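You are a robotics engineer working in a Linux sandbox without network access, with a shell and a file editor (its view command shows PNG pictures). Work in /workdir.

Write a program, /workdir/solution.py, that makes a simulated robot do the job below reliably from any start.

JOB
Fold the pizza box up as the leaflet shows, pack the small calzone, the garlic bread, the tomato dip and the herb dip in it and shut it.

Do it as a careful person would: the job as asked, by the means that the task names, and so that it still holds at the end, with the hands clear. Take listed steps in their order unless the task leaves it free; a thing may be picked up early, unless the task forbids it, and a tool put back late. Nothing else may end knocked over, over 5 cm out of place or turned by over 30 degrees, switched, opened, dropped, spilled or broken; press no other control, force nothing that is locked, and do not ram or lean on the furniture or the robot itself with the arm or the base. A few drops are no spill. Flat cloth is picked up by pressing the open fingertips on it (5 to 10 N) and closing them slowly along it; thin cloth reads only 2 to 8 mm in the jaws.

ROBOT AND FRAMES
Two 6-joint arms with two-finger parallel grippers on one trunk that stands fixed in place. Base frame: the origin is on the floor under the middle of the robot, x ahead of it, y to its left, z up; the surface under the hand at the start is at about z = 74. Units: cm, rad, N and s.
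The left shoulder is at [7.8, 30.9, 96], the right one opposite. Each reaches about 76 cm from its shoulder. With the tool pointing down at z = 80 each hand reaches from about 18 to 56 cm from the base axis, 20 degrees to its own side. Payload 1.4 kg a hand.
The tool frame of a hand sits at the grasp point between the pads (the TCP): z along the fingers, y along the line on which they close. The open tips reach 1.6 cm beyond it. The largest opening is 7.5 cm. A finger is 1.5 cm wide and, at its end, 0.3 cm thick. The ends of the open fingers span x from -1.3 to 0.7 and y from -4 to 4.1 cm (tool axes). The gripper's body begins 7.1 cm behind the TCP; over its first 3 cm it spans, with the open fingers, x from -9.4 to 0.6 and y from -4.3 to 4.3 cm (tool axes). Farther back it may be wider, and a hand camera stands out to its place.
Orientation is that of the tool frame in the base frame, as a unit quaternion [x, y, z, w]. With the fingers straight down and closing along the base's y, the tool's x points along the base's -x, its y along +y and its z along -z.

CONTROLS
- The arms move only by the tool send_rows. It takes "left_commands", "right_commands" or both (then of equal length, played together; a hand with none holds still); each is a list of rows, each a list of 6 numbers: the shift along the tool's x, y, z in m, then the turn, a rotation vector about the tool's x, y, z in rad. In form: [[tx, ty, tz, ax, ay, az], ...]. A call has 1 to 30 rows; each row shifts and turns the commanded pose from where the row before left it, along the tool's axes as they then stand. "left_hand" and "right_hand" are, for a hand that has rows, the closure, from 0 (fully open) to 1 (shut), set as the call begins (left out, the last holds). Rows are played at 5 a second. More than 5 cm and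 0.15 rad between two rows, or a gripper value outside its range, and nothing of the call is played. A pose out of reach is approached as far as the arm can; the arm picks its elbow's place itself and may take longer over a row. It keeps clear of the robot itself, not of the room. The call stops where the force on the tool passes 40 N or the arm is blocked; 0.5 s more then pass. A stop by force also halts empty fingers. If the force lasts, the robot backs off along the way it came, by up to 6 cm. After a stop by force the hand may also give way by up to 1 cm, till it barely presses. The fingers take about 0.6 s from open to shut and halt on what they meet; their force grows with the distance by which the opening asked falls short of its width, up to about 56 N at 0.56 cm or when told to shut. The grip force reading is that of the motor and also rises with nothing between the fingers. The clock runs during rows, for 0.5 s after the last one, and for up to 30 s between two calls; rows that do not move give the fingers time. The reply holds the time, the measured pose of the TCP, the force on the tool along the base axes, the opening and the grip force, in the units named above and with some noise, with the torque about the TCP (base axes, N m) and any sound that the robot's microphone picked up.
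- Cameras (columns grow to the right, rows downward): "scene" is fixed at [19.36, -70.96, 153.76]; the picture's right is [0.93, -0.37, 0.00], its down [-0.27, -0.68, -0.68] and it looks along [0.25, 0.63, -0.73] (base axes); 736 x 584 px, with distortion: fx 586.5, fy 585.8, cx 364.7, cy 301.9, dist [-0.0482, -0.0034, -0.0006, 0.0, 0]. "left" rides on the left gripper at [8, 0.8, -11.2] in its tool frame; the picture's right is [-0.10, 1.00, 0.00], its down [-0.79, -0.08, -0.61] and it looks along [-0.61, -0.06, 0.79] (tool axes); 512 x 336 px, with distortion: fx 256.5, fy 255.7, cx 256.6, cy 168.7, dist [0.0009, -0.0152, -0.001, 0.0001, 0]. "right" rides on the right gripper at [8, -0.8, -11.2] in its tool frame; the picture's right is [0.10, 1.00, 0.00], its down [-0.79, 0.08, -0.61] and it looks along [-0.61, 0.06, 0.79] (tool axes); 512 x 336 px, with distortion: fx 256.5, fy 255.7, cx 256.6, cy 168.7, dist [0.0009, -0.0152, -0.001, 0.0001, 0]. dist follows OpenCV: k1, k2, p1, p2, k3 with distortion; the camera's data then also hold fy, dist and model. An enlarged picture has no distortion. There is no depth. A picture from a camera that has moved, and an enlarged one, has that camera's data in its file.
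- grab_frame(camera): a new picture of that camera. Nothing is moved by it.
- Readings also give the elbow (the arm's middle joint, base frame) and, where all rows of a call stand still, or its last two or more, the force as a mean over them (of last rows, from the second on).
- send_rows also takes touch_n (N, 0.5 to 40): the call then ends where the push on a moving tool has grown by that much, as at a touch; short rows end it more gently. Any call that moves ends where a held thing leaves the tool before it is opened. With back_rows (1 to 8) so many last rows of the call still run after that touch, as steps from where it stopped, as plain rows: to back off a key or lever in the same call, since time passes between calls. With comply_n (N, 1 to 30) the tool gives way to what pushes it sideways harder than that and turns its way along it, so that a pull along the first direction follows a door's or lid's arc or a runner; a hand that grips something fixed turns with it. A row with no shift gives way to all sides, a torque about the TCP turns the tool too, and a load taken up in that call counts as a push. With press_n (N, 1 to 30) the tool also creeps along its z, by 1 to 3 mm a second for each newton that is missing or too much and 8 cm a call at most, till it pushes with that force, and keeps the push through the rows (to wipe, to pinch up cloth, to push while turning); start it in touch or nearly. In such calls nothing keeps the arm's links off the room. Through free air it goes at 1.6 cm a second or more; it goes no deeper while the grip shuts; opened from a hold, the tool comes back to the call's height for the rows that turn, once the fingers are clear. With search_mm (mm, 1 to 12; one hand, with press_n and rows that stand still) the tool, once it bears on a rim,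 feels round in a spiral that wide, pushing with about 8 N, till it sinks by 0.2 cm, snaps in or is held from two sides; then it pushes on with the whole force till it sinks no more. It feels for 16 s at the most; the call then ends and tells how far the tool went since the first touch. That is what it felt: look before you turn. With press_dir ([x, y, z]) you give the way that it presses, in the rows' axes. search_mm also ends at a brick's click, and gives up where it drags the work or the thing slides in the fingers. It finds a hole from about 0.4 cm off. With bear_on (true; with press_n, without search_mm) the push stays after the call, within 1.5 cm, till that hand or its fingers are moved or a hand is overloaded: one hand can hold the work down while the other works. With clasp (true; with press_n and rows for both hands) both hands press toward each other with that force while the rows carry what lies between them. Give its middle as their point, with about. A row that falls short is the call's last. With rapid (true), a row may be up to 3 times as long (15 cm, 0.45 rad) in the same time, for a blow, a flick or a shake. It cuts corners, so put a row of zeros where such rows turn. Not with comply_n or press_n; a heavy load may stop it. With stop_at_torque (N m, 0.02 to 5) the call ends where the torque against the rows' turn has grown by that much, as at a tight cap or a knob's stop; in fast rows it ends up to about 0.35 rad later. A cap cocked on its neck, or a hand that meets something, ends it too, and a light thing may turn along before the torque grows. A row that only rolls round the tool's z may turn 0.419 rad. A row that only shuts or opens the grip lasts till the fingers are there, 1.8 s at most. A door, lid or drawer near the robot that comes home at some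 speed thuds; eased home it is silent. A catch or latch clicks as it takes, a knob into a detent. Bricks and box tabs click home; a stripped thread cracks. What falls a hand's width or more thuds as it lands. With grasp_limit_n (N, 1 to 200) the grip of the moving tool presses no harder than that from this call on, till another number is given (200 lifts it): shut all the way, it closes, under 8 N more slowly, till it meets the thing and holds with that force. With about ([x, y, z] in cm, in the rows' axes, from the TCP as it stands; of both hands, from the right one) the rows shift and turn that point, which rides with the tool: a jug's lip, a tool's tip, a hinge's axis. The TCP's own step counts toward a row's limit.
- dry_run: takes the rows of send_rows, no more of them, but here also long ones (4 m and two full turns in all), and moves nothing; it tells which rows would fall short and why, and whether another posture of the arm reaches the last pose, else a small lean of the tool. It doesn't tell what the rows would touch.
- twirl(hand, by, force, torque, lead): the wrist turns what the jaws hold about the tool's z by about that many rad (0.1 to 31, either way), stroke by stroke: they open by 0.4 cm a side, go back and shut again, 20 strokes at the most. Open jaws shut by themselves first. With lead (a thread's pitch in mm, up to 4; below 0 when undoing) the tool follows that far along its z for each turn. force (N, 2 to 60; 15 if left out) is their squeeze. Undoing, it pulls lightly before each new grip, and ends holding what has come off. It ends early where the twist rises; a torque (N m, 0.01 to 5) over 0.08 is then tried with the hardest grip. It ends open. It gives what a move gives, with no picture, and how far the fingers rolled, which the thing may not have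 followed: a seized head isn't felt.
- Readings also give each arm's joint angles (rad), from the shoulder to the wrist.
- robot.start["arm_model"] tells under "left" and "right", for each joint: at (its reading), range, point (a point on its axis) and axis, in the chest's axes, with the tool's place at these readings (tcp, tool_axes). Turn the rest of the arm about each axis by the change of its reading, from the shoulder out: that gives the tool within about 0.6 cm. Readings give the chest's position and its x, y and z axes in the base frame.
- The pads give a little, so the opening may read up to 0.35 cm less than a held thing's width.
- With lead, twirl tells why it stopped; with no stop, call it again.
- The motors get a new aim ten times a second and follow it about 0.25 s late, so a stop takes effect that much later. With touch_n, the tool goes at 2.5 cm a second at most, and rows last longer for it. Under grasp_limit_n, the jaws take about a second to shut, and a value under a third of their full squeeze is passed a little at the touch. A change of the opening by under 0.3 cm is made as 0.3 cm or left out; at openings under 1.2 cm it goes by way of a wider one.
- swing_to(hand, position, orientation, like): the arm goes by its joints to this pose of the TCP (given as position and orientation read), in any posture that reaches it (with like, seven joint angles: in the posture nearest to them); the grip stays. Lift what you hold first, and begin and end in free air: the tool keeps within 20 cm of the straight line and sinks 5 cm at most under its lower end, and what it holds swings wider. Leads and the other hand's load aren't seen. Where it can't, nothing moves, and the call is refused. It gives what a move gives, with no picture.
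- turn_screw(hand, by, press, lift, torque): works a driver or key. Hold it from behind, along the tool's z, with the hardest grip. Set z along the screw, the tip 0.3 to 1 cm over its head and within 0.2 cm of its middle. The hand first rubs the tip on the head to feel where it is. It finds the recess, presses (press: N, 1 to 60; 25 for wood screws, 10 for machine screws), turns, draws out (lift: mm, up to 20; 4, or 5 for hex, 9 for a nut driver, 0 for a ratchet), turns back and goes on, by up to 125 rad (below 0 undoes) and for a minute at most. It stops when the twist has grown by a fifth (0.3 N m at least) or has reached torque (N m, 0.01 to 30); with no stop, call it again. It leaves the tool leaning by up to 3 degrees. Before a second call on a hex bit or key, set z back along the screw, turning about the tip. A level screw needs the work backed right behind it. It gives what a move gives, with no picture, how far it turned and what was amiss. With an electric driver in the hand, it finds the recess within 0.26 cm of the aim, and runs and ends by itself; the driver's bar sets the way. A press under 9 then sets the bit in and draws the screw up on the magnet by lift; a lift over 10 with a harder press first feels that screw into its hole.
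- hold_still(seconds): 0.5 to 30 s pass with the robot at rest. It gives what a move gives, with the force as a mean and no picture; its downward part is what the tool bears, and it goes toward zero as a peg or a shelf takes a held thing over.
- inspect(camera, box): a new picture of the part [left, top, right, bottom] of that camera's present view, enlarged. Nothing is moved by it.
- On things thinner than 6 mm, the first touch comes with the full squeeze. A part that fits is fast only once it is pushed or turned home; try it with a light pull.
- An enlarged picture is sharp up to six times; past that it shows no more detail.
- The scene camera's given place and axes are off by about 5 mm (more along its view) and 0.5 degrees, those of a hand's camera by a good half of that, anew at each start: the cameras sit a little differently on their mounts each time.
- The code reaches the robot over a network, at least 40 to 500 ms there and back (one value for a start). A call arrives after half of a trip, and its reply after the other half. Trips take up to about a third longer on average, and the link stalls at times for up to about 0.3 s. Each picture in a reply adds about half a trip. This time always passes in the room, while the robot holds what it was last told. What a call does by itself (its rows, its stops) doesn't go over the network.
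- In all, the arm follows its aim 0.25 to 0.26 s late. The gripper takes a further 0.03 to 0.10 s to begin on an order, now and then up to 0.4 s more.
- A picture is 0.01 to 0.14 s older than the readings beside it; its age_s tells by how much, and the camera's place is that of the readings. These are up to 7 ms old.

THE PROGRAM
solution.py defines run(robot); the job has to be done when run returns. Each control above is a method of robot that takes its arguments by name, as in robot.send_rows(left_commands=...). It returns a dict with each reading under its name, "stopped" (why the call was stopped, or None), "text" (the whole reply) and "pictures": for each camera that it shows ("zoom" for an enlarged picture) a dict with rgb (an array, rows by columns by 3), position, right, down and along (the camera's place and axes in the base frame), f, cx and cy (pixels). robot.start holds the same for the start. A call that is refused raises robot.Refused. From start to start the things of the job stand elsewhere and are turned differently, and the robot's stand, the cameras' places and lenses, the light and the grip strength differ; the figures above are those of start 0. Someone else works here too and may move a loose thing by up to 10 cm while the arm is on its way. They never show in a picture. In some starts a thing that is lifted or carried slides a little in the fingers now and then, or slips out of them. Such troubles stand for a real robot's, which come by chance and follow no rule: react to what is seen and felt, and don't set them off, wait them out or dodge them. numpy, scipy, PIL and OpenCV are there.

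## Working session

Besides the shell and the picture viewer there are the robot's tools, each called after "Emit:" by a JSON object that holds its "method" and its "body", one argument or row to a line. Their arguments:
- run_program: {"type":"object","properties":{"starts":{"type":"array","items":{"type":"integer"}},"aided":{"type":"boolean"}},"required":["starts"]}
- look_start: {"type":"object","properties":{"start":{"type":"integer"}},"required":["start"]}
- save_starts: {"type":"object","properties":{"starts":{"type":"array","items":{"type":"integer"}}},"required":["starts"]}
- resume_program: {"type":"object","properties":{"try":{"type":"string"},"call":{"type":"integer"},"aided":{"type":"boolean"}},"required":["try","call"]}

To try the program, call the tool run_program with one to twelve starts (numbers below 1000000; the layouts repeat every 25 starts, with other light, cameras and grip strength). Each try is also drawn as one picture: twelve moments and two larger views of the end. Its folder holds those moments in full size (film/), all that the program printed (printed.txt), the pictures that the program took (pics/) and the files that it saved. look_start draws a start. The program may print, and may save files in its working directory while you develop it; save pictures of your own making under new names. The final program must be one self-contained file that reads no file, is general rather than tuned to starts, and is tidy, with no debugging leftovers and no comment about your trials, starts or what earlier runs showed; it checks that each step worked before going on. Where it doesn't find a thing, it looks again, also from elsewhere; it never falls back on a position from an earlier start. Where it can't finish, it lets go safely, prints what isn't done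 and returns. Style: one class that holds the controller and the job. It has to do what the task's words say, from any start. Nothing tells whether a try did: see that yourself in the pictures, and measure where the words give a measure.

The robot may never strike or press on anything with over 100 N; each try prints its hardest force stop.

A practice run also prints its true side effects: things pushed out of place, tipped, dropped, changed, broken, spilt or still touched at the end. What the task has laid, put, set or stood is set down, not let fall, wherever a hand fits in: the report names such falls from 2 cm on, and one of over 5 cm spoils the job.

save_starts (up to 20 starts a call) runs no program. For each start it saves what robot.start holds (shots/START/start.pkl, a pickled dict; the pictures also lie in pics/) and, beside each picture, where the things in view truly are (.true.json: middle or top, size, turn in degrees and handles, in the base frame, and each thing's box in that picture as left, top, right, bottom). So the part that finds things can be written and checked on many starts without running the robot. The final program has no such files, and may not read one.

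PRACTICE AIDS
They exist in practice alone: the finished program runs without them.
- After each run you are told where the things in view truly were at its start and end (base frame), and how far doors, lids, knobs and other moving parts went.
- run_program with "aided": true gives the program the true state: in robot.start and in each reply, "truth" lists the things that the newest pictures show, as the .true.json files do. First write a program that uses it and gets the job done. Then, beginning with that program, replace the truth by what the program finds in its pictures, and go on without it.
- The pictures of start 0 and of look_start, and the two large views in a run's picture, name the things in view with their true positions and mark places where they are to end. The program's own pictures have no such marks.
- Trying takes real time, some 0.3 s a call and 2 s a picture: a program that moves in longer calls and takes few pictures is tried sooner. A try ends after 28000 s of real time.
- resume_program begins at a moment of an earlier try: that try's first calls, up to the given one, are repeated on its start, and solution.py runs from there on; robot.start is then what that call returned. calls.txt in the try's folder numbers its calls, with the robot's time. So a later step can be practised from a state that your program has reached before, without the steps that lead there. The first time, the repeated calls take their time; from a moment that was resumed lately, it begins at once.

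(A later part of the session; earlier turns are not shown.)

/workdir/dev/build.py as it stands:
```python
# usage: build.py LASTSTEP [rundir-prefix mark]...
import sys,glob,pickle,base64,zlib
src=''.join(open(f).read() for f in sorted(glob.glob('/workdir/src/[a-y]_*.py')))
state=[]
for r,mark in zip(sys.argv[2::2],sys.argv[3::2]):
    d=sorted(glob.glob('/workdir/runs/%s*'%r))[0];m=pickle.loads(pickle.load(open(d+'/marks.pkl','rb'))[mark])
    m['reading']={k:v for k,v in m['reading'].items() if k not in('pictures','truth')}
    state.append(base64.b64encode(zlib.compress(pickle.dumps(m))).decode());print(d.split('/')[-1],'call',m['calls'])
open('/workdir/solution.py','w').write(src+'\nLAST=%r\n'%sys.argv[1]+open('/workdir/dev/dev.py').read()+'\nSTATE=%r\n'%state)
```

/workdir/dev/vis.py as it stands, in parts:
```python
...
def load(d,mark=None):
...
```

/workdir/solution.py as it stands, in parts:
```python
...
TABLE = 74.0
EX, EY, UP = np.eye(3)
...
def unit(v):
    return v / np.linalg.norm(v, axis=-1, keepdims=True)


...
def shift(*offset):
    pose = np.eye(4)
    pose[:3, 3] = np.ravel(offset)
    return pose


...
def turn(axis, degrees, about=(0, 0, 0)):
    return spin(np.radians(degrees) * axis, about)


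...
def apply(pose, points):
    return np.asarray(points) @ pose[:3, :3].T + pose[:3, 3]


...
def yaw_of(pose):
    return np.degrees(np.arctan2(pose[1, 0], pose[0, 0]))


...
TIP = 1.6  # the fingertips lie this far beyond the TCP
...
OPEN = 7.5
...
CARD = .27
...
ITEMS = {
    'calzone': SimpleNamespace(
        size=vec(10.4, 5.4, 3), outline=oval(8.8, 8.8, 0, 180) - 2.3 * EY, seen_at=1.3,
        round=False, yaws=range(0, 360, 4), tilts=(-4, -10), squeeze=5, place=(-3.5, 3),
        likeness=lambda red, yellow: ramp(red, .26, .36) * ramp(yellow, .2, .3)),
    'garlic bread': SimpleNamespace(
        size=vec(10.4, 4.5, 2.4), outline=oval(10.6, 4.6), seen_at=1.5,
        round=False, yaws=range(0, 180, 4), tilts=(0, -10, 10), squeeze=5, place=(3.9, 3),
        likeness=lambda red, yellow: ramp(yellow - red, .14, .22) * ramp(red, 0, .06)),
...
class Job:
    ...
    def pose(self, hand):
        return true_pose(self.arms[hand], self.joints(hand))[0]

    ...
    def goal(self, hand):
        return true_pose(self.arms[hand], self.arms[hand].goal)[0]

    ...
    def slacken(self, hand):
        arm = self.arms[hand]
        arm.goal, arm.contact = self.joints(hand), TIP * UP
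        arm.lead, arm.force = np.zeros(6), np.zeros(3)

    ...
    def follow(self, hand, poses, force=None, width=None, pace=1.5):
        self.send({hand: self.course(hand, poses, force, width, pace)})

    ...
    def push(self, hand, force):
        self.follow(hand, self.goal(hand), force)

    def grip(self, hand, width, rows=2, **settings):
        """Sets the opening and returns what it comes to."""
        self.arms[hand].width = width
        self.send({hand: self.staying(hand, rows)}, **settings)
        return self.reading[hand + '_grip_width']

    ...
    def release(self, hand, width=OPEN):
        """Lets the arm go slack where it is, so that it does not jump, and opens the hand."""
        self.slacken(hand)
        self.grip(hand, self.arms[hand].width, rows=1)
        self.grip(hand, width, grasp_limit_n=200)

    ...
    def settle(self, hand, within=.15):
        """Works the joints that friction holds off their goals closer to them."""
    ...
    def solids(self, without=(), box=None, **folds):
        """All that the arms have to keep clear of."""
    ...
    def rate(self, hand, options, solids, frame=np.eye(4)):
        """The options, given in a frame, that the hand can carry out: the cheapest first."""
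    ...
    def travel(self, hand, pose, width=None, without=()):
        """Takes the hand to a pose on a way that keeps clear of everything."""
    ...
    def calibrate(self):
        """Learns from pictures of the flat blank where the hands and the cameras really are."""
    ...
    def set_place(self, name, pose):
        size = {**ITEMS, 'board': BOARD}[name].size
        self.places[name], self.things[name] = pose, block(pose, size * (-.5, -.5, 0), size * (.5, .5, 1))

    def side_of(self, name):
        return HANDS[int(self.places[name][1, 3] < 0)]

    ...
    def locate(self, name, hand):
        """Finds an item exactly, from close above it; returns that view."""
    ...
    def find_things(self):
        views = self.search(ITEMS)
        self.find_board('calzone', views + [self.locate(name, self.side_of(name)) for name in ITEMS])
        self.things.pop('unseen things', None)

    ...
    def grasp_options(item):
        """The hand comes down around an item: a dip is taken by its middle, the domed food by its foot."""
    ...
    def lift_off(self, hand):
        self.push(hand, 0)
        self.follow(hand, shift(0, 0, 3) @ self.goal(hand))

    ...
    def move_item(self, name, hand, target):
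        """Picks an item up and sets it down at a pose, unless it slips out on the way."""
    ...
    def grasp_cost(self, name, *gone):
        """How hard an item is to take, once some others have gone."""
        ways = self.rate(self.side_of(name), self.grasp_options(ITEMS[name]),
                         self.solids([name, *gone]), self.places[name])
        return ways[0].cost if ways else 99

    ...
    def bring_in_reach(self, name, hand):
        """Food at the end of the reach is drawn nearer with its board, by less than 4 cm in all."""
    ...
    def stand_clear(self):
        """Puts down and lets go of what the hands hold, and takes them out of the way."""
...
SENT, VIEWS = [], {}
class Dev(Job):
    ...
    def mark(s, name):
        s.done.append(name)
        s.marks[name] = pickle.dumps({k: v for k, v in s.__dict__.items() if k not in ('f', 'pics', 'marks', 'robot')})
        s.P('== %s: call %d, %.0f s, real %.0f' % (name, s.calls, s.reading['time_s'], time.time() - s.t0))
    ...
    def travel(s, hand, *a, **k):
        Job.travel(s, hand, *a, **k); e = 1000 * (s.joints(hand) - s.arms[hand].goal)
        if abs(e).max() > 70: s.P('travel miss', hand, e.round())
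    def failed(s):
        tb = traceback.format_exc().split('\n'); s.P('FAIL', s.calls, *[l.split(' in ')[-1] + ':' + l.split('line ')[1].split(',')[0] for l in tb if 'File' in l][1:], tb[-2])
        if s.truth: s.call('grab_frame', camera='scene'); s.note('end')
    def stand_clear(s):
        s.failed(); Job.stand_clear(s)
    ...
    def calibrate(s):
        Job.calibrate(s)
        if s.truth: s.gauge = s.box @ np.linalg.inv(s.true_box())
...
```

```bash
cd /workdir && for s in 109 110 93 96; do echo "-- $s"; awk '/== find_things/,0' runs/078_start$s/log.txt | tail -n +2 | cut -c1-250; done
```

```text
-- 109
!! 168 stopped in row 3 (left hand): the held thing left the tool; the comman
!! 174 stopped in row 2 (left hand): the held thing left the tool; the comman
c 6 cost 21.3 along -0.4 lean -40 yaw -20 5.68/0.4 5.15:5.19/0.1 4.75:4.81/5.2 (5.13/1.9) 4.69:4.55/6.9
calzone ERR a pose is out of reach
!! 239 stopped in row 3 (left hand): the held thing left the tool; the comman
g 5 cost 2.0 along 0.5 lean 12 yaw -0 4.84/0.1 4.25:4.26/1.0 (4.58/0.0) 3.96:4.00/3.1 (4.29/0.6) 3.83:3.65/6.8
garlic bread ERR a pose is out of reach
!! 256 heard thud
calzone ERR the calzone is not found
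calzone ERR the calzone is not found
calzone ERR the calzone is not found
calzone ERR the calzone is not found
!! 523 stopped in row 2 (left hand): the held thing left the tool; the comman
!! 527 stopped in row 3 (left hand): the held thing left the tool; the comman
!! 533 stopped in row 2 (left hand): the held thing left the tool; the comman
!! 543 stopped in row 2 (left hand): the held thing left the tool; the comman
g 4 cost 0.0 along -0.0 lean -0 yaw 0 4.78/0.8 4.25:4.29/0.2 (4.58/0.0) 3.98:4.03/0.0 (4.29/0.2) 3.69:3.74/3.1 (4.06/0.9) 3.63:3.48/8.0
 [26.8 -8.7 0.3 t0] 3.48/8.0 up 3.48/7.5 [26.9 -8.8 2.0 t0] 3.48/7.7 3.48/7.6 3.48/7.4 [-1.2 -7.9 9.6 t0] 3.48/7.7 3.48/7.2 3.48/7.6 [27.1 -8.9 1.5 t0]
calzone ERR the calzone is not found
calzone ERR the calzone is not found
-- 110
!! 123 stopped in row 2 (left hand): the held thing left the tool; the comman
!! 129 stopped in row 3 (left hand): the held thing left the tool; the comman
c 6 cost 1.8 along -0.5 lean -24 yaw -0 5.70/0.0 5.15:5.02/1.7 (5.52/0.0) 4.84:4.87/2.4 (5.18/0.6) 4.59:4.62/2.8 (4.93/1.0) 4.36:4.22/9.1
 [-0.2 0.1 0.6 t1] 4.22/9.1 up 4.19/8.2 [-0.1 0.0 0.9 t1] 4.19/8.8 4.19/7.8 4.19/8.4 [0.1 0.2 0.5 t1] 4.19/9.0 4.19/8.3 4.19/8.2 [-0.0 0.2 0.6 t1]
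!! 188 stopped in row 3 (left hand): the held thing left the tool; the comman
!! 194 stopped in row 1 (left hand): the held thing left the tool; the comman
!! 200 stopped in row 2 (left hand): the held thing left the tool; the comman
!! 206 stopped in row 3 (left hand): the held thing left the tool; the comman
g 5 cost 0.5 along -0.5 lean -16 yaw -0 4.80/0.6 4.25:4.22/1.6 (4.62/0.1) 4.01:3.91/3.8 (4.34/0.8) 3.92:3.81/4.5 (4.25/1.1) 3.89:3.81/5.1
 [-0.2 0.2 0.5 t0] 3.81/5.1 up 3.81/4.8 [-0.2 0.1 0.7 t1] 3.81/4.8 3.81/4.7 3.81/5.4 [-0.0 0.1 0.4 t0] 3.81/4.5 3.81/4.5 3.81/4.2 [-0.4 0.1 0.7 t1]
!! 259 stopped in row 3 (left hand): the held thing left the tool; the comman
!! 265 stopped in row 3 (left hand): the held thing left the tool; the comman
!! 271 stopped in row 2 (left hand): the held thing left the tool; the comman
c 4 cost 1.9 along -0.4 lean -28 yaw -0 5.70/0.0 5.15:5.18/0.0 (5.49/0.0) 4.86:4.74/1.6 (5.24/0.1) 4.69:4.68/2.4 (5.08/0.1) 4.58:4.46/4.1
 [-0.4 0.2 0.8 t2] 4.46/4.1 up 4.46/4.5 [-0.2 0.2 1.1 t1] 4.46/4.2 4.46/4.4 4.46/4.5 [-0.3 0.3 0.6 t1] 4.46/4.3 4.46/4.7 4.46/4.1 [-0.2 0.3 0.8 t1]
!! 322 stopped in row 3 (left hand): the held thing left the tool; the comman
!! 330 stopped in row 2 (left hand): the held thing left the tool; the comman
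!! 334 stopped in row 3 (left hand): the held thing left the tool; the comman
!! 340 stopped in row 2 (left hand): the held thing left the tool; the comman
!! 344 stopped in row 3 (left hand): the held thing left the tool; the comman
!! 350 stopped in row 2 (left hand): the held thing left the tool; the comman
!! 354 stopped in row 2 (left hand): the held thing left the tool; the comman
c 6 cost 1.6 along -0.5 lean -24 yaw -0 5.70/0.1 5.15:5.18/0.0 4.75:4.68/2.6 (5.08/0.1) 4.51:4.53/0.6 4.12:4.12/0.8 3.75:3.72/5.1 (4.12/1.1) 3.69:3.66/1.5 3.36:3.38/4.9 (3.69/0.6) 3.29:3.25/1.4 2.96:2.98/1.2
 [-0.3 0.1 0.6 t5] 2.98/1.2 up 2.98/1.2 [-0.2 -0.0 0.8 t4] 2.98/1.1 2.98/1.2 2.98/1.6 [-0.0 0.1 0.4 t4] 2.98/1.0 2.98/0.9
c 4 cost 0.4 along -0.5 lean -16 yaw -0 5.64/0.3 5.15:5.15/0.2 (5.46/0.0) 4.88:4.87/0.1 (5.27/0.1) 4.60:4.56/0.1 (4.96/0.2) 4.32:4.40/1.7 (4.68/0.1) 4.16:4.22/1.3 (4.53/0.2) 3.96:3.94/1.0 (4.34/0.1) 3.75:3.75/0.4 (4.15/0.1) 3.49:3.47/0.8 (3.88/0.1) 3
 [-1.0 0.1 0.3 t4] 3.56/0.0 up 3.56/0.0 [-0.4 -0.5 2.2 t4] 3.56/0.1
!! 475 stopped in row 2 (left hand): the held thing left the tool; the comman
!! 479 stopped in row 3 (left hand): the held thing left the tool; the comman
!! 483 stopped in row 3 (left hand): the held thing left the tool; the comman
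c 6 cost 0.2 along -0.3 lean -8 yaw 0 5.67/0.0 5.15:5.18/0.0 4.75:4.77/0.0 4.35:4.37/0.1 3.95:3.97/0.4 3.55:3.56/0.2 3.15:3.19/0.7 2.77:2.82/1.1 2.42:2.48/1.5 2.10:1.95/42.3
 [-0.6 0.1 0.0 t5] 1.95/42.3 up 1.95/42.7 [-0.5 -0.0 0.3 t4] 1.95/42.2 1.95/42.0 1.95/42.1 [-0.3 0.1 -0.0 t4] 1.95/42.4 1.95/42.0 1.95/42.2 [-0.8 0.0 0.0 t4]
!! 536 stopped in row 3 (left hand): the held thing left the tool; the comman
g 4 cost 0.3 along -0.3 lean 8 yaw 0 4.77/0.5 4.25:4.12/2.3 (4.62/0.0) 4.13:4.15/2.1 (4.46/0.3) 3.99:3.84/4.5
garlic bread ERR a pose is out of reach
calzone ERR the calzone is not found
calzone ERR the calzone is not found
-- 93
!! 127 stopped in row 2 (left hand): the held thing left the tool; the comman
c 6 cost 0.0 along 0.0 lean -0 yaw -0 5.70/0.0 5.15:4.99/1.8 (5.50/0.0) 4.85:4.74/3.9 (5.22/0.4) 4.70:4.54/5.7
 [-0.4 -0.2 0.3 t1] 4.54/5.7 up 4.54/6.1 [-0.3 -0.1 0.3 t1] 4.54/6.1 4.54/6.6 4.54/6.3 [-0.4 0.0 0.2 t1] 4.54/6.4 4.54/6.1 4.54/6.3 [-0.5 -0.2 0.3 t1]
!! 188 stopped in row 3 (left hand): the held thing left the tool; the comman
!! 206 stopped in row 2 (left hand): the held thing left the tool; the comman
g 5 cost 0.0 along 0.0 lean -0 yaw -0 4.80/0.0 4.25:4.13/1.8 (4.61/0.2) 4.02:4.06/1.8 (4.38/1.3) 3.79:3.84/2.6 (4.16/0.9) 3.62:3.62/3.4 (3.97/0.0) 3.51:3.49/4.1 (3.90/0.2) 3.44:3.49/0.9 (3.78/0.0) 3.15:3.04/3.3 (3.52/0.1) 3.03:2.85/7.5
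garlic bread ERR a pose is out of reach
c 4 cost 0.0 along 0.0 lean -0 yaw -0 5.66/0.1 5.15:5.06/1.5 (5.47/0.1) 4.97:4.99/1.3 (5.31/1.0) 4.78:4.67/3.6
 [-0.2 -0.2 0.2 t1] 4.67/3.6 up 4.67/4.5 [-0.1 -0.1 0.3 t1] 4.67/3.9 4.67/4.2 4.67/4.4 [-0.3 0.0 0.3 t1] 4.67/4.4 4.67/4.8 4.67/4.3 [-0.4 -0.2 0.2 t1]
c 6 cost 0.0 along 0.0 lean -0 yaw -0 5.70/0.1 5.15:5.02/1.6 (5.54/0.0) 4.84:4.86/3.0 (5.18/0.7) 4.62:4.54/4.8 (4.99/1.6) 4.54:4.42/7.0
 [-0.1 -0.2 0.3 t1] 4.42/7.0 up 4.42/7.4 [-0.2 -0.1 0.3 t1] 4.42/7.3 4.42/7.4 4.42/7.5 [-0.2 0.0 0.2 t1] 4.42/7.2 4.42/7.3 4.42/8.2 [-0.3 -0.1 0.3 t1]
c 4 cost 0.0 along 0.0 lean -0 yaw -0 5.70/0.1 5.15:5.25/14.9
 [-0.1 -0.1 0.3 t0] 5.25/14.9 up 5.09/0.7 [0.2 -0.2 0.8 t19] 5.09/0.9
!! 420 stopped in row 3 (left hand): the held thing left the tool; the comman
c 6 cost 0.0 along 0.2 lean -4 yaw -0 5.66/0.1 5.15:5.15/0.0 4.75:4.77/0.1 4.35:4.29/3.1 (4.70/0.2) 4.14:4.16/2.5 (4.48/0.9) 3.89:3.78/6.6
 [0.3 0.0 1.3 t1] 3.78/6.6 up 3.78/7.2 [0.2 0.1 1.4 t0] 3.78/7.2 3.78/7.2 3.78/7.9 [0.2 0.2 1.3 t0] 3.78/7.4 3.78/7.9 3.78/6.9 [0.1 0.0 1.3 t1]
g 4 cost 0.0 along 0.0 lean 0 yaw -0 4.77/0.0 4.25:4.26/0.0 (4.58/0.0) 3.96:3.97/0.1 (4.26/0.0) 3.69:3.68/0.1 (4.06/0.0) 3.41:3.36/0.2 (3.78/0.1) 3.14:3.17/0.0 (3.46/0.0) 2.85:2.88/0.1 (3.17/0.1) 2.57:2.56/0.0 (2.98/0.1) 2.29:2.30/2.2 (2.62/0.2) 2.16
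garlic bread ERR a move is out of reach
!! 578 stopped in row 2 (left hand): the held thing left the tool; the comman
!! 582 stopped in row 3 (left hand): the held thing left the tool; the comman
!! 588 stopped in row 2 (left hand): the held thing left the tool; the comman
c 6.8 cost 0.0 along 0.0 lean -0 yaw -0 5.66/0.1 5.15:5.15/0.0 4.75:4.77/0.1 4.35:4.26/1.9 4.00:3.94/5.1 (4.35/0.9) 3.88:3.74/10.0
 [-0.2 0.1 1.2 t1] 3.74/10.0 up 3.74/10.4 [-0.2 0.1 1.3 t0] 3.74/10.1 3.74/10.3 3.74/10.0 [-0.3 0.2 1.2 t0] 3.74/10.7 3.74/10.0 3.74/10.6 [-0.3 -0.0 1.2 t1]
!! 651 stopped in row 2 (left hand): the held thing left the tool; the comman
!! 657 stopped in row 3 (left hand): the held thing left the tool; the comman
c 3 cost 0.0 along 0.0 lean -0 yaw -0 5.70/0.1 5.15:5.18/0.1 (5.47/0.0) 4.94:4.99/0.1 (5.28/0.0) 4.74:4.77/0.0 (5.09/0.0) 4.52:4.48/0.7 (4.90/0.0) 4.36:4.22/2.3 (4.74/0.1) 4.31:4.19/1.5 (4.70/0.0) 4.20:4.22/2.8
!! 666 stopped in row 3 (left hand): the held thing left the tool; the comman
 [-0.2 0.0 1.2 t1] 4.22/2.8 up 4.19/0.0 [-0.3 0.2 3.1 t0] 4.19/0.1
-- 96
!! 162 stopped in row 3 (left hand): the held thing left the tool; the comman
!! 168 stopped in row 2 (left hand): the held thing left the tool; the comman
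!! 174 stopped in row 3 (left hand): the held thing left the tool; the comman
!! 178 stopped in row 2 (left hand): the held thing left the tool; the comman
c 6 cost 22.1 along 1.2 lean -44 yaw -20 5.69/0.2 5.15:5.24/0.2 4.75:4.69/2.4 (5.08/0.0) 4.49:4.39/3.5 (4.89/0.0) 4.31:4.26/0.0 3.91:3.80/6.6
 [-2.3 0.3 2.2 t0] 3.80/6.6 up 3.80/6.8 [-2.1 0.1 2.4 t2] 3.76/4.9 4.03/0.0
!! 225 stopped in row 3 (left hand): the held thing left the tool; the comman
g 5 cost 0.9 along 0.5 lean -24 yaw -0 4.80/0.3 4.25:4.10/2.2 (4.60/0.1) 4.05:4.06/2.3 (4.45/0.1) 3.86:3.83/0.5 3.54:3.35/5.2
 [0.2 -0.1 0.3 t0] 3.35/5.2 up 3.35/5.6 [0.4 0.1 0.5 t1] 3.35/5.5 3.35/5.3 3.35/5.9 [0.2 -0.0 0.4 t0] 3.35/5.9 3.35/6.0 3.35/5.8 [0.2 0.0 0.3 t1]
!! 296 stopped in row 3 (left hand): the held thing left the tool; the comman
!! 306 stopped in row 2 (left hand): the held thing left the tool; the comman
c 4 cost 2.6 along -0.4 lean -36 yaw -0 5.69/0.1 5.15:5.20/0.0 (5.50/0.1) 4.86:4.91/0.0 (5.21/0.0) 4.58:4.47/2.2 (4.91/11.5) 4.45:4.43/0.2 (4.84/0.1) 4.18:4.20/10.8
 [-1.3 0.1 1.2 t0] 4.20/10.8 up 4.15/0.1 [0.4 -0.2 2.5 t0] 4.15/0.0
!! 357 stopped in row 2 (left hand): the held thing left the tool; the comman
!! 361 stopped in row 3 (left hand): the held thing left the tool; the comman
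c 6 cost 2.7 along -0.4 lean -40 yaw -0 5.66/0.6 5.15:5.16/0.2 4.75:4.76/0.5 4.36:4.37/0.8 3.99:3.98/1.8 (4.38/0.0) 3.69:3.69/1.5 3.36:3.31/0.1 2.96:2.92/0.3 2.56:2.63/0.0 2.16:2.22/0.0
 [-5.4 -0.3 4.3 t0] 2.22/0.0 up 2.22/0.1 [-3.9 -0.5 5.6 t0] 2.22/0.1
c 4 cost 6.9 along 1.2 lean -44 yaw -10 5.69/0.2 5.15:5.20/0.1 (5.49/0.1) 4.87:4.89/0.0 (5.19/0.1) 4.59:4.59/0.0 (4.89/0.1) 4.30:4.29/0.1 (4.69/0.1) 4.02:3.99/0.0 (4.39/0.1) 3.74:3.69/0.1 (4.10/0.1) 3.46:3.48/0.3 (3.80/0.1) 3.19:3.19/0.1 (3.48/0.1) 2
 [-3.0 0.2 3.0 t0] 3.30/0.0 up 3.30/0.0 [-1.0 0.1 4.5 t0] 3.30/0.1
c 6 cost 24.1 along 2.7 lean -47 yaw -10 5.69/0.1 5.15:5.19/0.0 4.75:4.78/0.1 4.35:4.39/0.0 3.95:3.99/0.1 3.55:3.59/0.2 3.15:3.19/0.1 2.75:2.79/0.1 2.35:2.39/0.0 1.95:1.99/0.1
 [-3.7 0.5 4.2 t0] 1.99/0.1 up 1.99/0.1 [-1.6 0.0 5.7 t0] 1.99/0.1
!! 530 stopped in row 2 (left hand): the held thing left the tool; the comman
g 4 cost 0.9 along 0.5 lean -24 yaw -0 4.78/0.5 4.25:4.28/0.0 (4.58/0.0) 3.96:4.00/0.4 (4.30/0.1) 3.71:3.61/2.7 (4.00/0.1) 3.61:2.92/15.6
 [0.1 0.0 0.3 t0] 2.92/15.6 up 3.59/1.2 [0.4 0.0 0.5 t0] 3.59/1.3 3.59/1.4 3.59/1.0 [0.2 -0.1 0.3 t0] 3.59/1.1 3.59/1.1 3.59/2.0 [0.2 0.1 0.3 t0]
calzone no way
calzone no way
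```

```bash
cd /workdir
cat > tmp/sq.py <<'E'
import glob,re,pickle
for d in sorted(glob.glob('/workdir/runs/07[01267]_start*')):
    L=open(d+'/log.txt').read().split('\n');cur=None;picks=[]
    for l in L:
        m=re.match(r'carry (\w+).*? ([\d.]+) [\d.]+ [\d.]+ \[',l)
        if m: cur=(m[1][0],m[2])
        m=re.match(r' picked ([\d.]+) N.*w([\d.]+)',l)
        if m: picks.append((cur,m[1],m[2]))
    groups=[];last=-9
    for s in pickle.load(open(d+'/sent.pkl','rb')):
        if s[2][-1]=='grip' and s[2][-2] in('close_on','pick'):
            if s[0]-last>6: groups.append([])
            groups[-1].append('%.2f%s'%(s[10],'*' if prev==s[0] else ''));last=s[0]
        prev=s[0]
    if len(groups)!=len(picks): print(d[-12:],'mismatch',len(groups),len(picks));continue
    print(d.split('/')[-1].replace('_start',':'),' | '.join('%s(%s) %s %sN'%(*p[0],'>'.join(g),p[1]) for p,g in zip(picks,groups) if p[0][0] in 'cg'))
E
python3 tmp/sq.py; for r in 070 071 072 076; do grep -h -A3 "size - .85\|size - \.9\|rows=8, grasp" $(ls -d runs/${r}_* | head -1)/solution.py | head -6; echo; done
```

```text
/070_start51 mismatch 0 4
/070_start52 mismatch 0 1
/070_start54 mismatch 0 5
/070_start59 mismatch 0 6
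/070_start61 mismatch 0 6
/070_start63 mismatch 0 6
/070_start64 mismatch 0 6
/070_start66 mismatch 0 5
/070_start67 mismatch 0 5
/070_start68 mismatch 0 4
/070_start70 mismatch 0 5
/070_start71 mismatch 0 7
/071_start50 mismatch 0 6
/071_start53 mismatch 0 5
/071_start55 mismatch 0 6
/071_start58 mismatch 0 5
/071_start60 mismatch 0 6
/071_start62 mismatch 0 4
/071_start65 mismatch 0 5
/071_start72 mismatch 0 5
/071_start73 mismatch 0 6
/071_start76 mismatch 0 4
/071_start77 mismatch 0 1
/071_start89 mismatch 0 6
072_start102 mismatch 0 1
/072_start56 mismatch 0 5
/072_start57 mismatch 0 6
/072_start69 mismatch 0 5
/072_start74 mismatch 0 6
/072_start79 mismatch 0 5
/072_start83 mismatch 0 6
/072_start84 mismatch 0 3
072:87 
/072_start90 mismatch 0 5
/072_start91 mismatch 0 5
/072_start96 mismatch 0 4
076:102 c(1.4) 4.65>4.65 6.4N | g(0.0) 3.71>3.71 7.1N
076:69 c(1.2) 4.71>4.71 4.5N | g(1.4) 3.71>3.71 6.8N
076:87 c(0.0) 4.64>4.64 6.4N | g(0.5) 3.67>3.67 7.0N
076:90 c(4.7) 4.58*>4.55 6.4N | g(0.8) 3.77>3.77 4.0N
076:91 c(6.3) 4.56*>4.56 4.9N | g(2.2) 3.75>3.75 4.2N
076:93 c(0.0) 4.54*>3.90 6.8N | c(0.0) 4.51>4.06>4.06 4.3N | c(0.0) 4.48>4.10>3.84 8.5N | c(0.0) 4.51>3.97 5.6N | c(0.1) 4.48>3.94 6.5N | c(0.1) 4.48>4.00 4.8N | c(0.2) 4.51>3.97 5.2N | c(0.4) 4.67>3.90 7.0N | c(0.7) 4.48>3.90 6.8N | c(0.2) 4.51>4.16>3.84 8.2N | g(0.0) 3.74>3.74 5.1N
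076:95 c(0.0) 4.70>4.70 3.8N | g(0.2) 3.83>3.83 4.2N
076:96 g(0.9) 3.73>3.73 6.3N | c(5.7) 4.62>4.62 4.5N
076:97 c(0.4) 4.65>4.65 5.8N | g(2.6) 3.81>3.81 3.8N
076:99 c(5.2) 4.58>4.58 4.5N | g(0.5) 3.70>3.70 7.1N
077:103 c(0.0) 4.72>4.72 4.4N | g(0.0) 3.76>3.76 3.7N
077:104 c(0.0) 4.62>4.62 5.3N | g(1.6) 3.82>3.82 4.4N
077:105 c(0.1) 4.65>4.65 6.4N | g(0.0) 3.84>3.84 4.1N
077:106 c(0.2) 4.62>4.62 7.4N | g(0.0) 3.77>3.77 3.9N
077:107 c(0.3) 4.61>4.61 6.8N | g(0.0) 3.78>3.78 4.8N
077:108 c(3.4) 4.56*>4.56 5.7N | g(2.1) 3.71>3.71 5.2N
077:109 g(2.0) 4.03>4.03 4.4N | c(20.0) 5.13>5.13 3.5N
077:110 c(1.7) 4.59>4.59 4.8N | g(5.1) 3.63*>3.22 5.4N
077:111 c(0.0) 4.57*>4.57 5.6N | g(0.7) 3.74>3.74 3.8N
077:118 c(0.0) 4.56*>4.56 6.8N | g(0.0) 3.65*>3.65 6.2N



        self.grip(hand, size - .85, rows=8, grasp_limit_n=item.squeeze + 1)
        width = self.grip(hand, size - 2, rows=8, grasp_limit_n=item.squeeze)
        if self.reading[hand + '_finger_force'] < 3.7:
            self.note('weak %.1f N' % self.reading[hand + '_finger_force'], hand)
            self.grip(hand, width - .35, rows=8, grasp_limit_n=item.squeeze + 2)
        self.note('picked %.1f N' % self.reading[hand + '_finger_force'], hand)
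```

```bash
cd /workdir && for d in runs/073_*; do awk '/== find_things/,0' $d/log.txt | grep "^(0, 0" | sed -E 's/ z [-0-9. ()N]* ([0-9.]+\/[0-9.]+ [0-9.]+\/[0-9.]+) #/ \1 #/; s/#[0-9]+//' | cut -c1-110; done | sort | awk '$4=="0)"' | cut -c1-110; grep -n "def finger_pose" -A8 src/a_geom.py
```

```text
(0, 0, -10, 0) lean -39 fl1 4.58/4.2 4.58/4.0  up 4.58/4.1 mv 4.58/4.5 6s 4.58/3.2 4.58/4.3
(0, 0, -10, 0) lean -39 fl1 4.65/5.4 4.65/5.7  up 4.65/5.3 mv 4.65/5.5 6s 4.65/5.1 4.65/5.8
(0, 0, -10, 0) lean -4 fl1 4.56/4.7 4.56/4.9  up 4.56/4.5 mv 4.56/4.7 6s 4.56/4.5 4.56/4.3
(0, 0, -10, 0) lean -43 fl1 4.36/7.8 4.36/8.3  up 4.32/7.7 mv 4.32/7.1 6s 4.32/7.4 4.32/7.1
(0, 0, -10, 0) lean 0 fl1 4.50/1.7 4.00/4.2  up 4.00/3.6 mv 4.00/3.3 6s 4.00/4.0 4.00/3.5
(0, 0, -10, 0) lean 0 fl1 4.66/6.1 4.66/5.7  up 4.66/5.7 mv 4.66/5.6 6s 4.66/5.3 4.66/5.6
(0, 0, -20, 0) lean -41 fl1 4.46/1.1 4.03/5.6  up 4.03/5.6 mv 4.03/5.8 6s 4.03/5.2 4.03/5.4
(0, 0, -20, 0) lean -41 fl1 4.47/1.0 3.83/8.2  up 2.79/0.0 mv 2.79/0.0 6s 2.79/0.1
(0, 0, -20, 0) lean -41 fl1 4.58/2.8 4.58/3.3  up 4.58/3.6 mv 4.58/2.9 6s 4.58/2.4 4.58/3.0
(0, 0, -20, 0) lean 0 fl1 4.40/3.2 4.08/8.5  up 4.10/7.7 mv 4.10/7.9 6s 4.10/7.8 4.28/4.7
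(0, 0, -20, 0) lean 0 fl1 4.65/0.0 3.94/4.8  up 3.94/4.2 mv 2.88/0.1 6s 2.88/0.1
(0, 0, -20, 0) lean 11 fl1 4.51/3.1 4.16/8.0  up 4.16/8.0 mv 4.16/7.9 6s 4.16/8.9 4.16/7.9
(0, 0, 0, 0) lean -0 fl1 4.71/4.9 4.71/4.6  up 4.71/4.8 mv 4.71/5.2 6s 4.71/4.7 4.69/4.8
(0, 0, 0, 0) lean -4 fl1 4.79/5.2 4.79/5.3  up 4.78/4.6 mv 4.78/4.4 6s 4.78/4.7 4.78/4.6
(0, 0, 0, 0) lean -40 fl1 4.51/8.8 4.51/8.7  up 4.51/8.5 mv 4.51/8.6 6s 4.51/8.5 4.51/8.2
(0, 0, 0, 0) lean -40 fl1 4.58/5.1 4.58/4.4  up 4.58/4.5 mv 4.58/4.4 6s 4.58/4.2 4.56/4.8
(0, 0, 0, 0) lean -44 fl1 4.55/6.0 4.55/5.3  up 4.55/5.3 mv 4.55/4.9 6s 4.55/5.4 4.55/5.0
(0, 0, 0, 0) lean -8 fl1 4.59/5.7 4.59/5.5  up 4.59/5.6 mv 4.59/5.5 6s 4.59/5.1 4.59/5.6
(0, 0, 10, 0) lean -0 fl1 4.56/3.2 4.08/7.3  up 4.07/7.6 mv 4.07/7.2 6s 4.07/7.7 4.07/7.0
(0, 0, 10, 0) lean -39 fl1 4.48/5.4 4.48/5.9  up 4.48/5.9 mv 4.44/5.3 6s 4.44/5.1 4.44/5.1
(0, 0, 10, 0) lean -4 fl1 4.68/0.0 3.88/7.1  up 2.85/0.1 mv 2.85/0.1 6s 2.85/0.0
(0, 0, 10, 0) lean -43 fl1 4.54/3.0 4.24/6.7  up 4.24/7.7 mv 4.24/7.7 6s 4.24/7.5 4.24/6.8
(0, 0, 10, 0) lean -43 fl1 4.55/2.8 4.46/4.0  up 4.46/4.3 mv 4.46/3.6 6s 4.46/3.6 4.46/3.2
(0, 0, 10, 0) lean 0 fl1 4.45/0.4 4.17/4.4  up 4.17/4.9 mv 4.17/5.2 6s 4.17/5.0 4.17/5.3
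(0, 0, 20, 0) lean -0 fl1 4.65/0.1 3.96/3.8  up 3.96/4.7 mv 3.96/4.2 6s 3.96/4.4 3.96/3.6
(0, 0, 20, 0) lean -41 fl1 4.39/0.2 3.30/6.9  up 2.77/0.0 mv 2.77/0.0 6s 2.77/0.1
(0, 0, 20, 0) lean -41 fl1 4.41/1.0 4.03/4.5  up 2.90/0.1 mv 2.90/0.1 6s 2.90/0.0
(0, 0, 20, 0) lean -8 fl1 4.67/0.0 3.72/5.7  up 3.72/6.0 mv 3.72/6.3 6s 3.72/6.6 3.71/5.5
(0, 0, 20, 0) lean 11 fl1 4.68/0.0 3.81/3.8  up 3.81/3.9 mv 3.81/4.8 6s 3.81/4.1 3.78/3.6
(0, 0, 20, 0) no way [60.66 42.2 75. ] 136.0
(0, 0, 5, 0) lean -0 fl1 4.51/3.0 4.19/7.5  up 4.19/7.4 mv 4.19/6.9 6s 4.19/7.4 4.17/7.3
(0, 0, 5, 0) lean -4 fl1 4.43/1.2 4.03/4.5  up 3.88/6.3 mv 3.88/5.2 6s 3.88/5.6 3.88/5.5
(0, 0, 5, 0) lean -40 fl1 4.44/5.1 4.09/6.9  up 4.09/7.2 mv 4.09/6.9 6s 4.09/7.0 4.09/6.9
(0, 0, 5, 0) lean -44 fl1 4.36/2.0 3.89/5.7  up 3.89/5.0 mv 3.89/5.0 6s 3.89/4.9 3.89/5.6
(0, 0, 5, 0) lean -44 fl1 4.44/1.5 4.11/4.3  up 4.11/3.6 mv 4.11/3.4 6s 4.11/4.2 4.11/3.9
(0, 0, 5, 0) lean 0 fl1 4.51/1.3 4.17/5.2  up 3.42/4.8 mv 3.42/4.1 6s 3.42/4.4 3.43/5.8
279:def finger_pose(point, tilt=0.0, lean=0.0, roll=0.0, width=0.0):
280-    """A tool pointing down with the tip of its -y finger at a point, closing along y.
281-
282-    tilt swings the fingertips toward +y, lean toward -x, and roll turns the hand round them.
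283-    """
284-    axes = np.eye(4)
285-    axes[:3, :3] = Rotation.from_euler('XYZ', (tilt, lean + 180, -roll), degrees=True).as_matrix()
286-    return shift(point + width / 2 * vec(0, cos(tilt), sin(tilt)) - TIP * axes[:3, 2]) @ axes
287-
```

```bash
cd /workdir && cat > dev/x15.py <<'E'

def run(robot):
    s = Dev(robot)
    try:
        s.calibrate(); s.find_things(); s.mark('calibrate'); s.mark('find_things')
        h = s.side_of('calzone'); arm = s.arms[h]; sh = arm.point[0]
        F = lambda: s.reading[h + '_finger_force']
        def wf(): return '%.2f/%.1f' % (s.reading[h + '_grip_width'], F())
        P = s.P; out = []; s.P = lambda *a: out.append('*') if a[0] == '!!' else None
        R = np.random.default_rng(int(s.cameras['left'].pose[0, 3] * 1000))
        if s.grasp_cost('calzone', *ITEMS) > 4.2: s.bring_in_reach('calzone', h)
        s.move_item('garlic bread', h, s.box @ shift(0, 22, CARD) @ turn(UP, yaw_of(s.places['garlic bread']) - yaw_of(s.box)))
        homes = {n: s.places[n].copy() for n in ITEMS}
        for limit, name in itertools.product((3.5, 4.5, 5.5), ['calzone', 'calzone', 'garlic bread'] * 4):
            try:
                item = ITEMS[name]; size = item.size[1]; home = homes[name]
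                s.locate(name, h); pl = s.places[name]
                if name != 'calzone': pl[2, 3] = TABLE + CARD
                tilt = R.choice((-10, -5, 0, 5)); item.tilts = [tilt]
                ways = s.rate(h, s.grasp_options(item), s.solids([name]), pl)
                if not ways: P(name, tilt, 'no way'); continue
                way = ways[0]; grasp = way.poses[1]; G = np.linalg.inv(pl) @ grasp
                out[:] = [name[0], limit, 'cost %.1f tilt %d along %.1f lean %.0f yaw %.0f :' % (way.cost, tilt, apply(G, TIP * UP)[0] - np.clip(2.5 * G[2, 0], -.5, .5) * G[0, 0], np.degrees(np.arcsin(G[2, 0])), np.degrees(np.arcsin(G[0, 1])))]
                s.travel(h, way.poses[0], OPEN); s.follow(h, shift(0, 0, .9) @ grasp, pace=1); s.settle(h, .25)
                s.follow(h, grasp, width=size + .9, pace=.4); s.push(h, -4 * UP); s.slacken(h); s.push(h, -3 * UP)
                w = s.grip(h, size - 1, rows=9, grasp_limit_n=limit); out.append(wf())
                if F() < 1.8: s.grip(h, w - .6, rows=8, grasp_limit_n=limit); out += ['again', wf()]
                g = s.goal(h); up = shift(0, 0, 1.5) @ g
                s.follow(h, up, 0, pace=2.5); out += ['#%d up' % s.calls, wf()]
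                d = unit((sh - pl[:3, 3]) * (1, 1, 0)) * 1.5; a = s.places['board'][:3, 0]; a = 3 * a * np.sign(a @ (s.places['board'] - pl)[:3, 3])
                if F() > 1:
                    s.follow(h, [shift(o) @ up for o in (a, a + d + 1.2 * UP, d, 0 * a, a + 1.2 * UP, d, 0 * a) * 4], pace=2.5); out += ['mv', wf()]
                if F() > 1:
                    back = shift((home - pl)[:3, 3]) @ turn(UP, np.clip((yaw_of(home) - yaw_of(pl) + 90) % 180 - 90, -15, 15), pl[:3, 3])
                    try: s.follow(h, back @ up); g = back @ g; s.set_place(name, back @ pl)
                    except RuntimeError: out.append('noback')
                    s.follow(h, shift(0, 0, .2) @ g, pace=.7)
                else: out.append('DROP')
                s.release(h); s.lift_off(h)
                P(*out)
            except (RuntimeError, robot.Refused) as e:
                P(*out, name, 'ERR', e); Job.stand_clear(s)
                if 'not found' in str(e): break
        s.P = P
    except Exception:
        s.__dict__.pop('P', None); s.failed(); s.P('CRASH')
    finally:
        for n, o in (('views', VIEWS), ('sent', SENT), ('marks', s.marks), ('pics', s.pics)): pickle.dump(o, open(n + '.pkl', 'wb'))
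E
python3 dev/build.py shut && cat dev/x15.py >> solution.py && sed -i 's/tilts=(0, -10, 10), squeeze=5/tilts=(0, -10, 10), squeeze=3/' solution.py && python3 -c "import ast;ast.parse(open('solution.py').read())"
```

```text
(no output)
```

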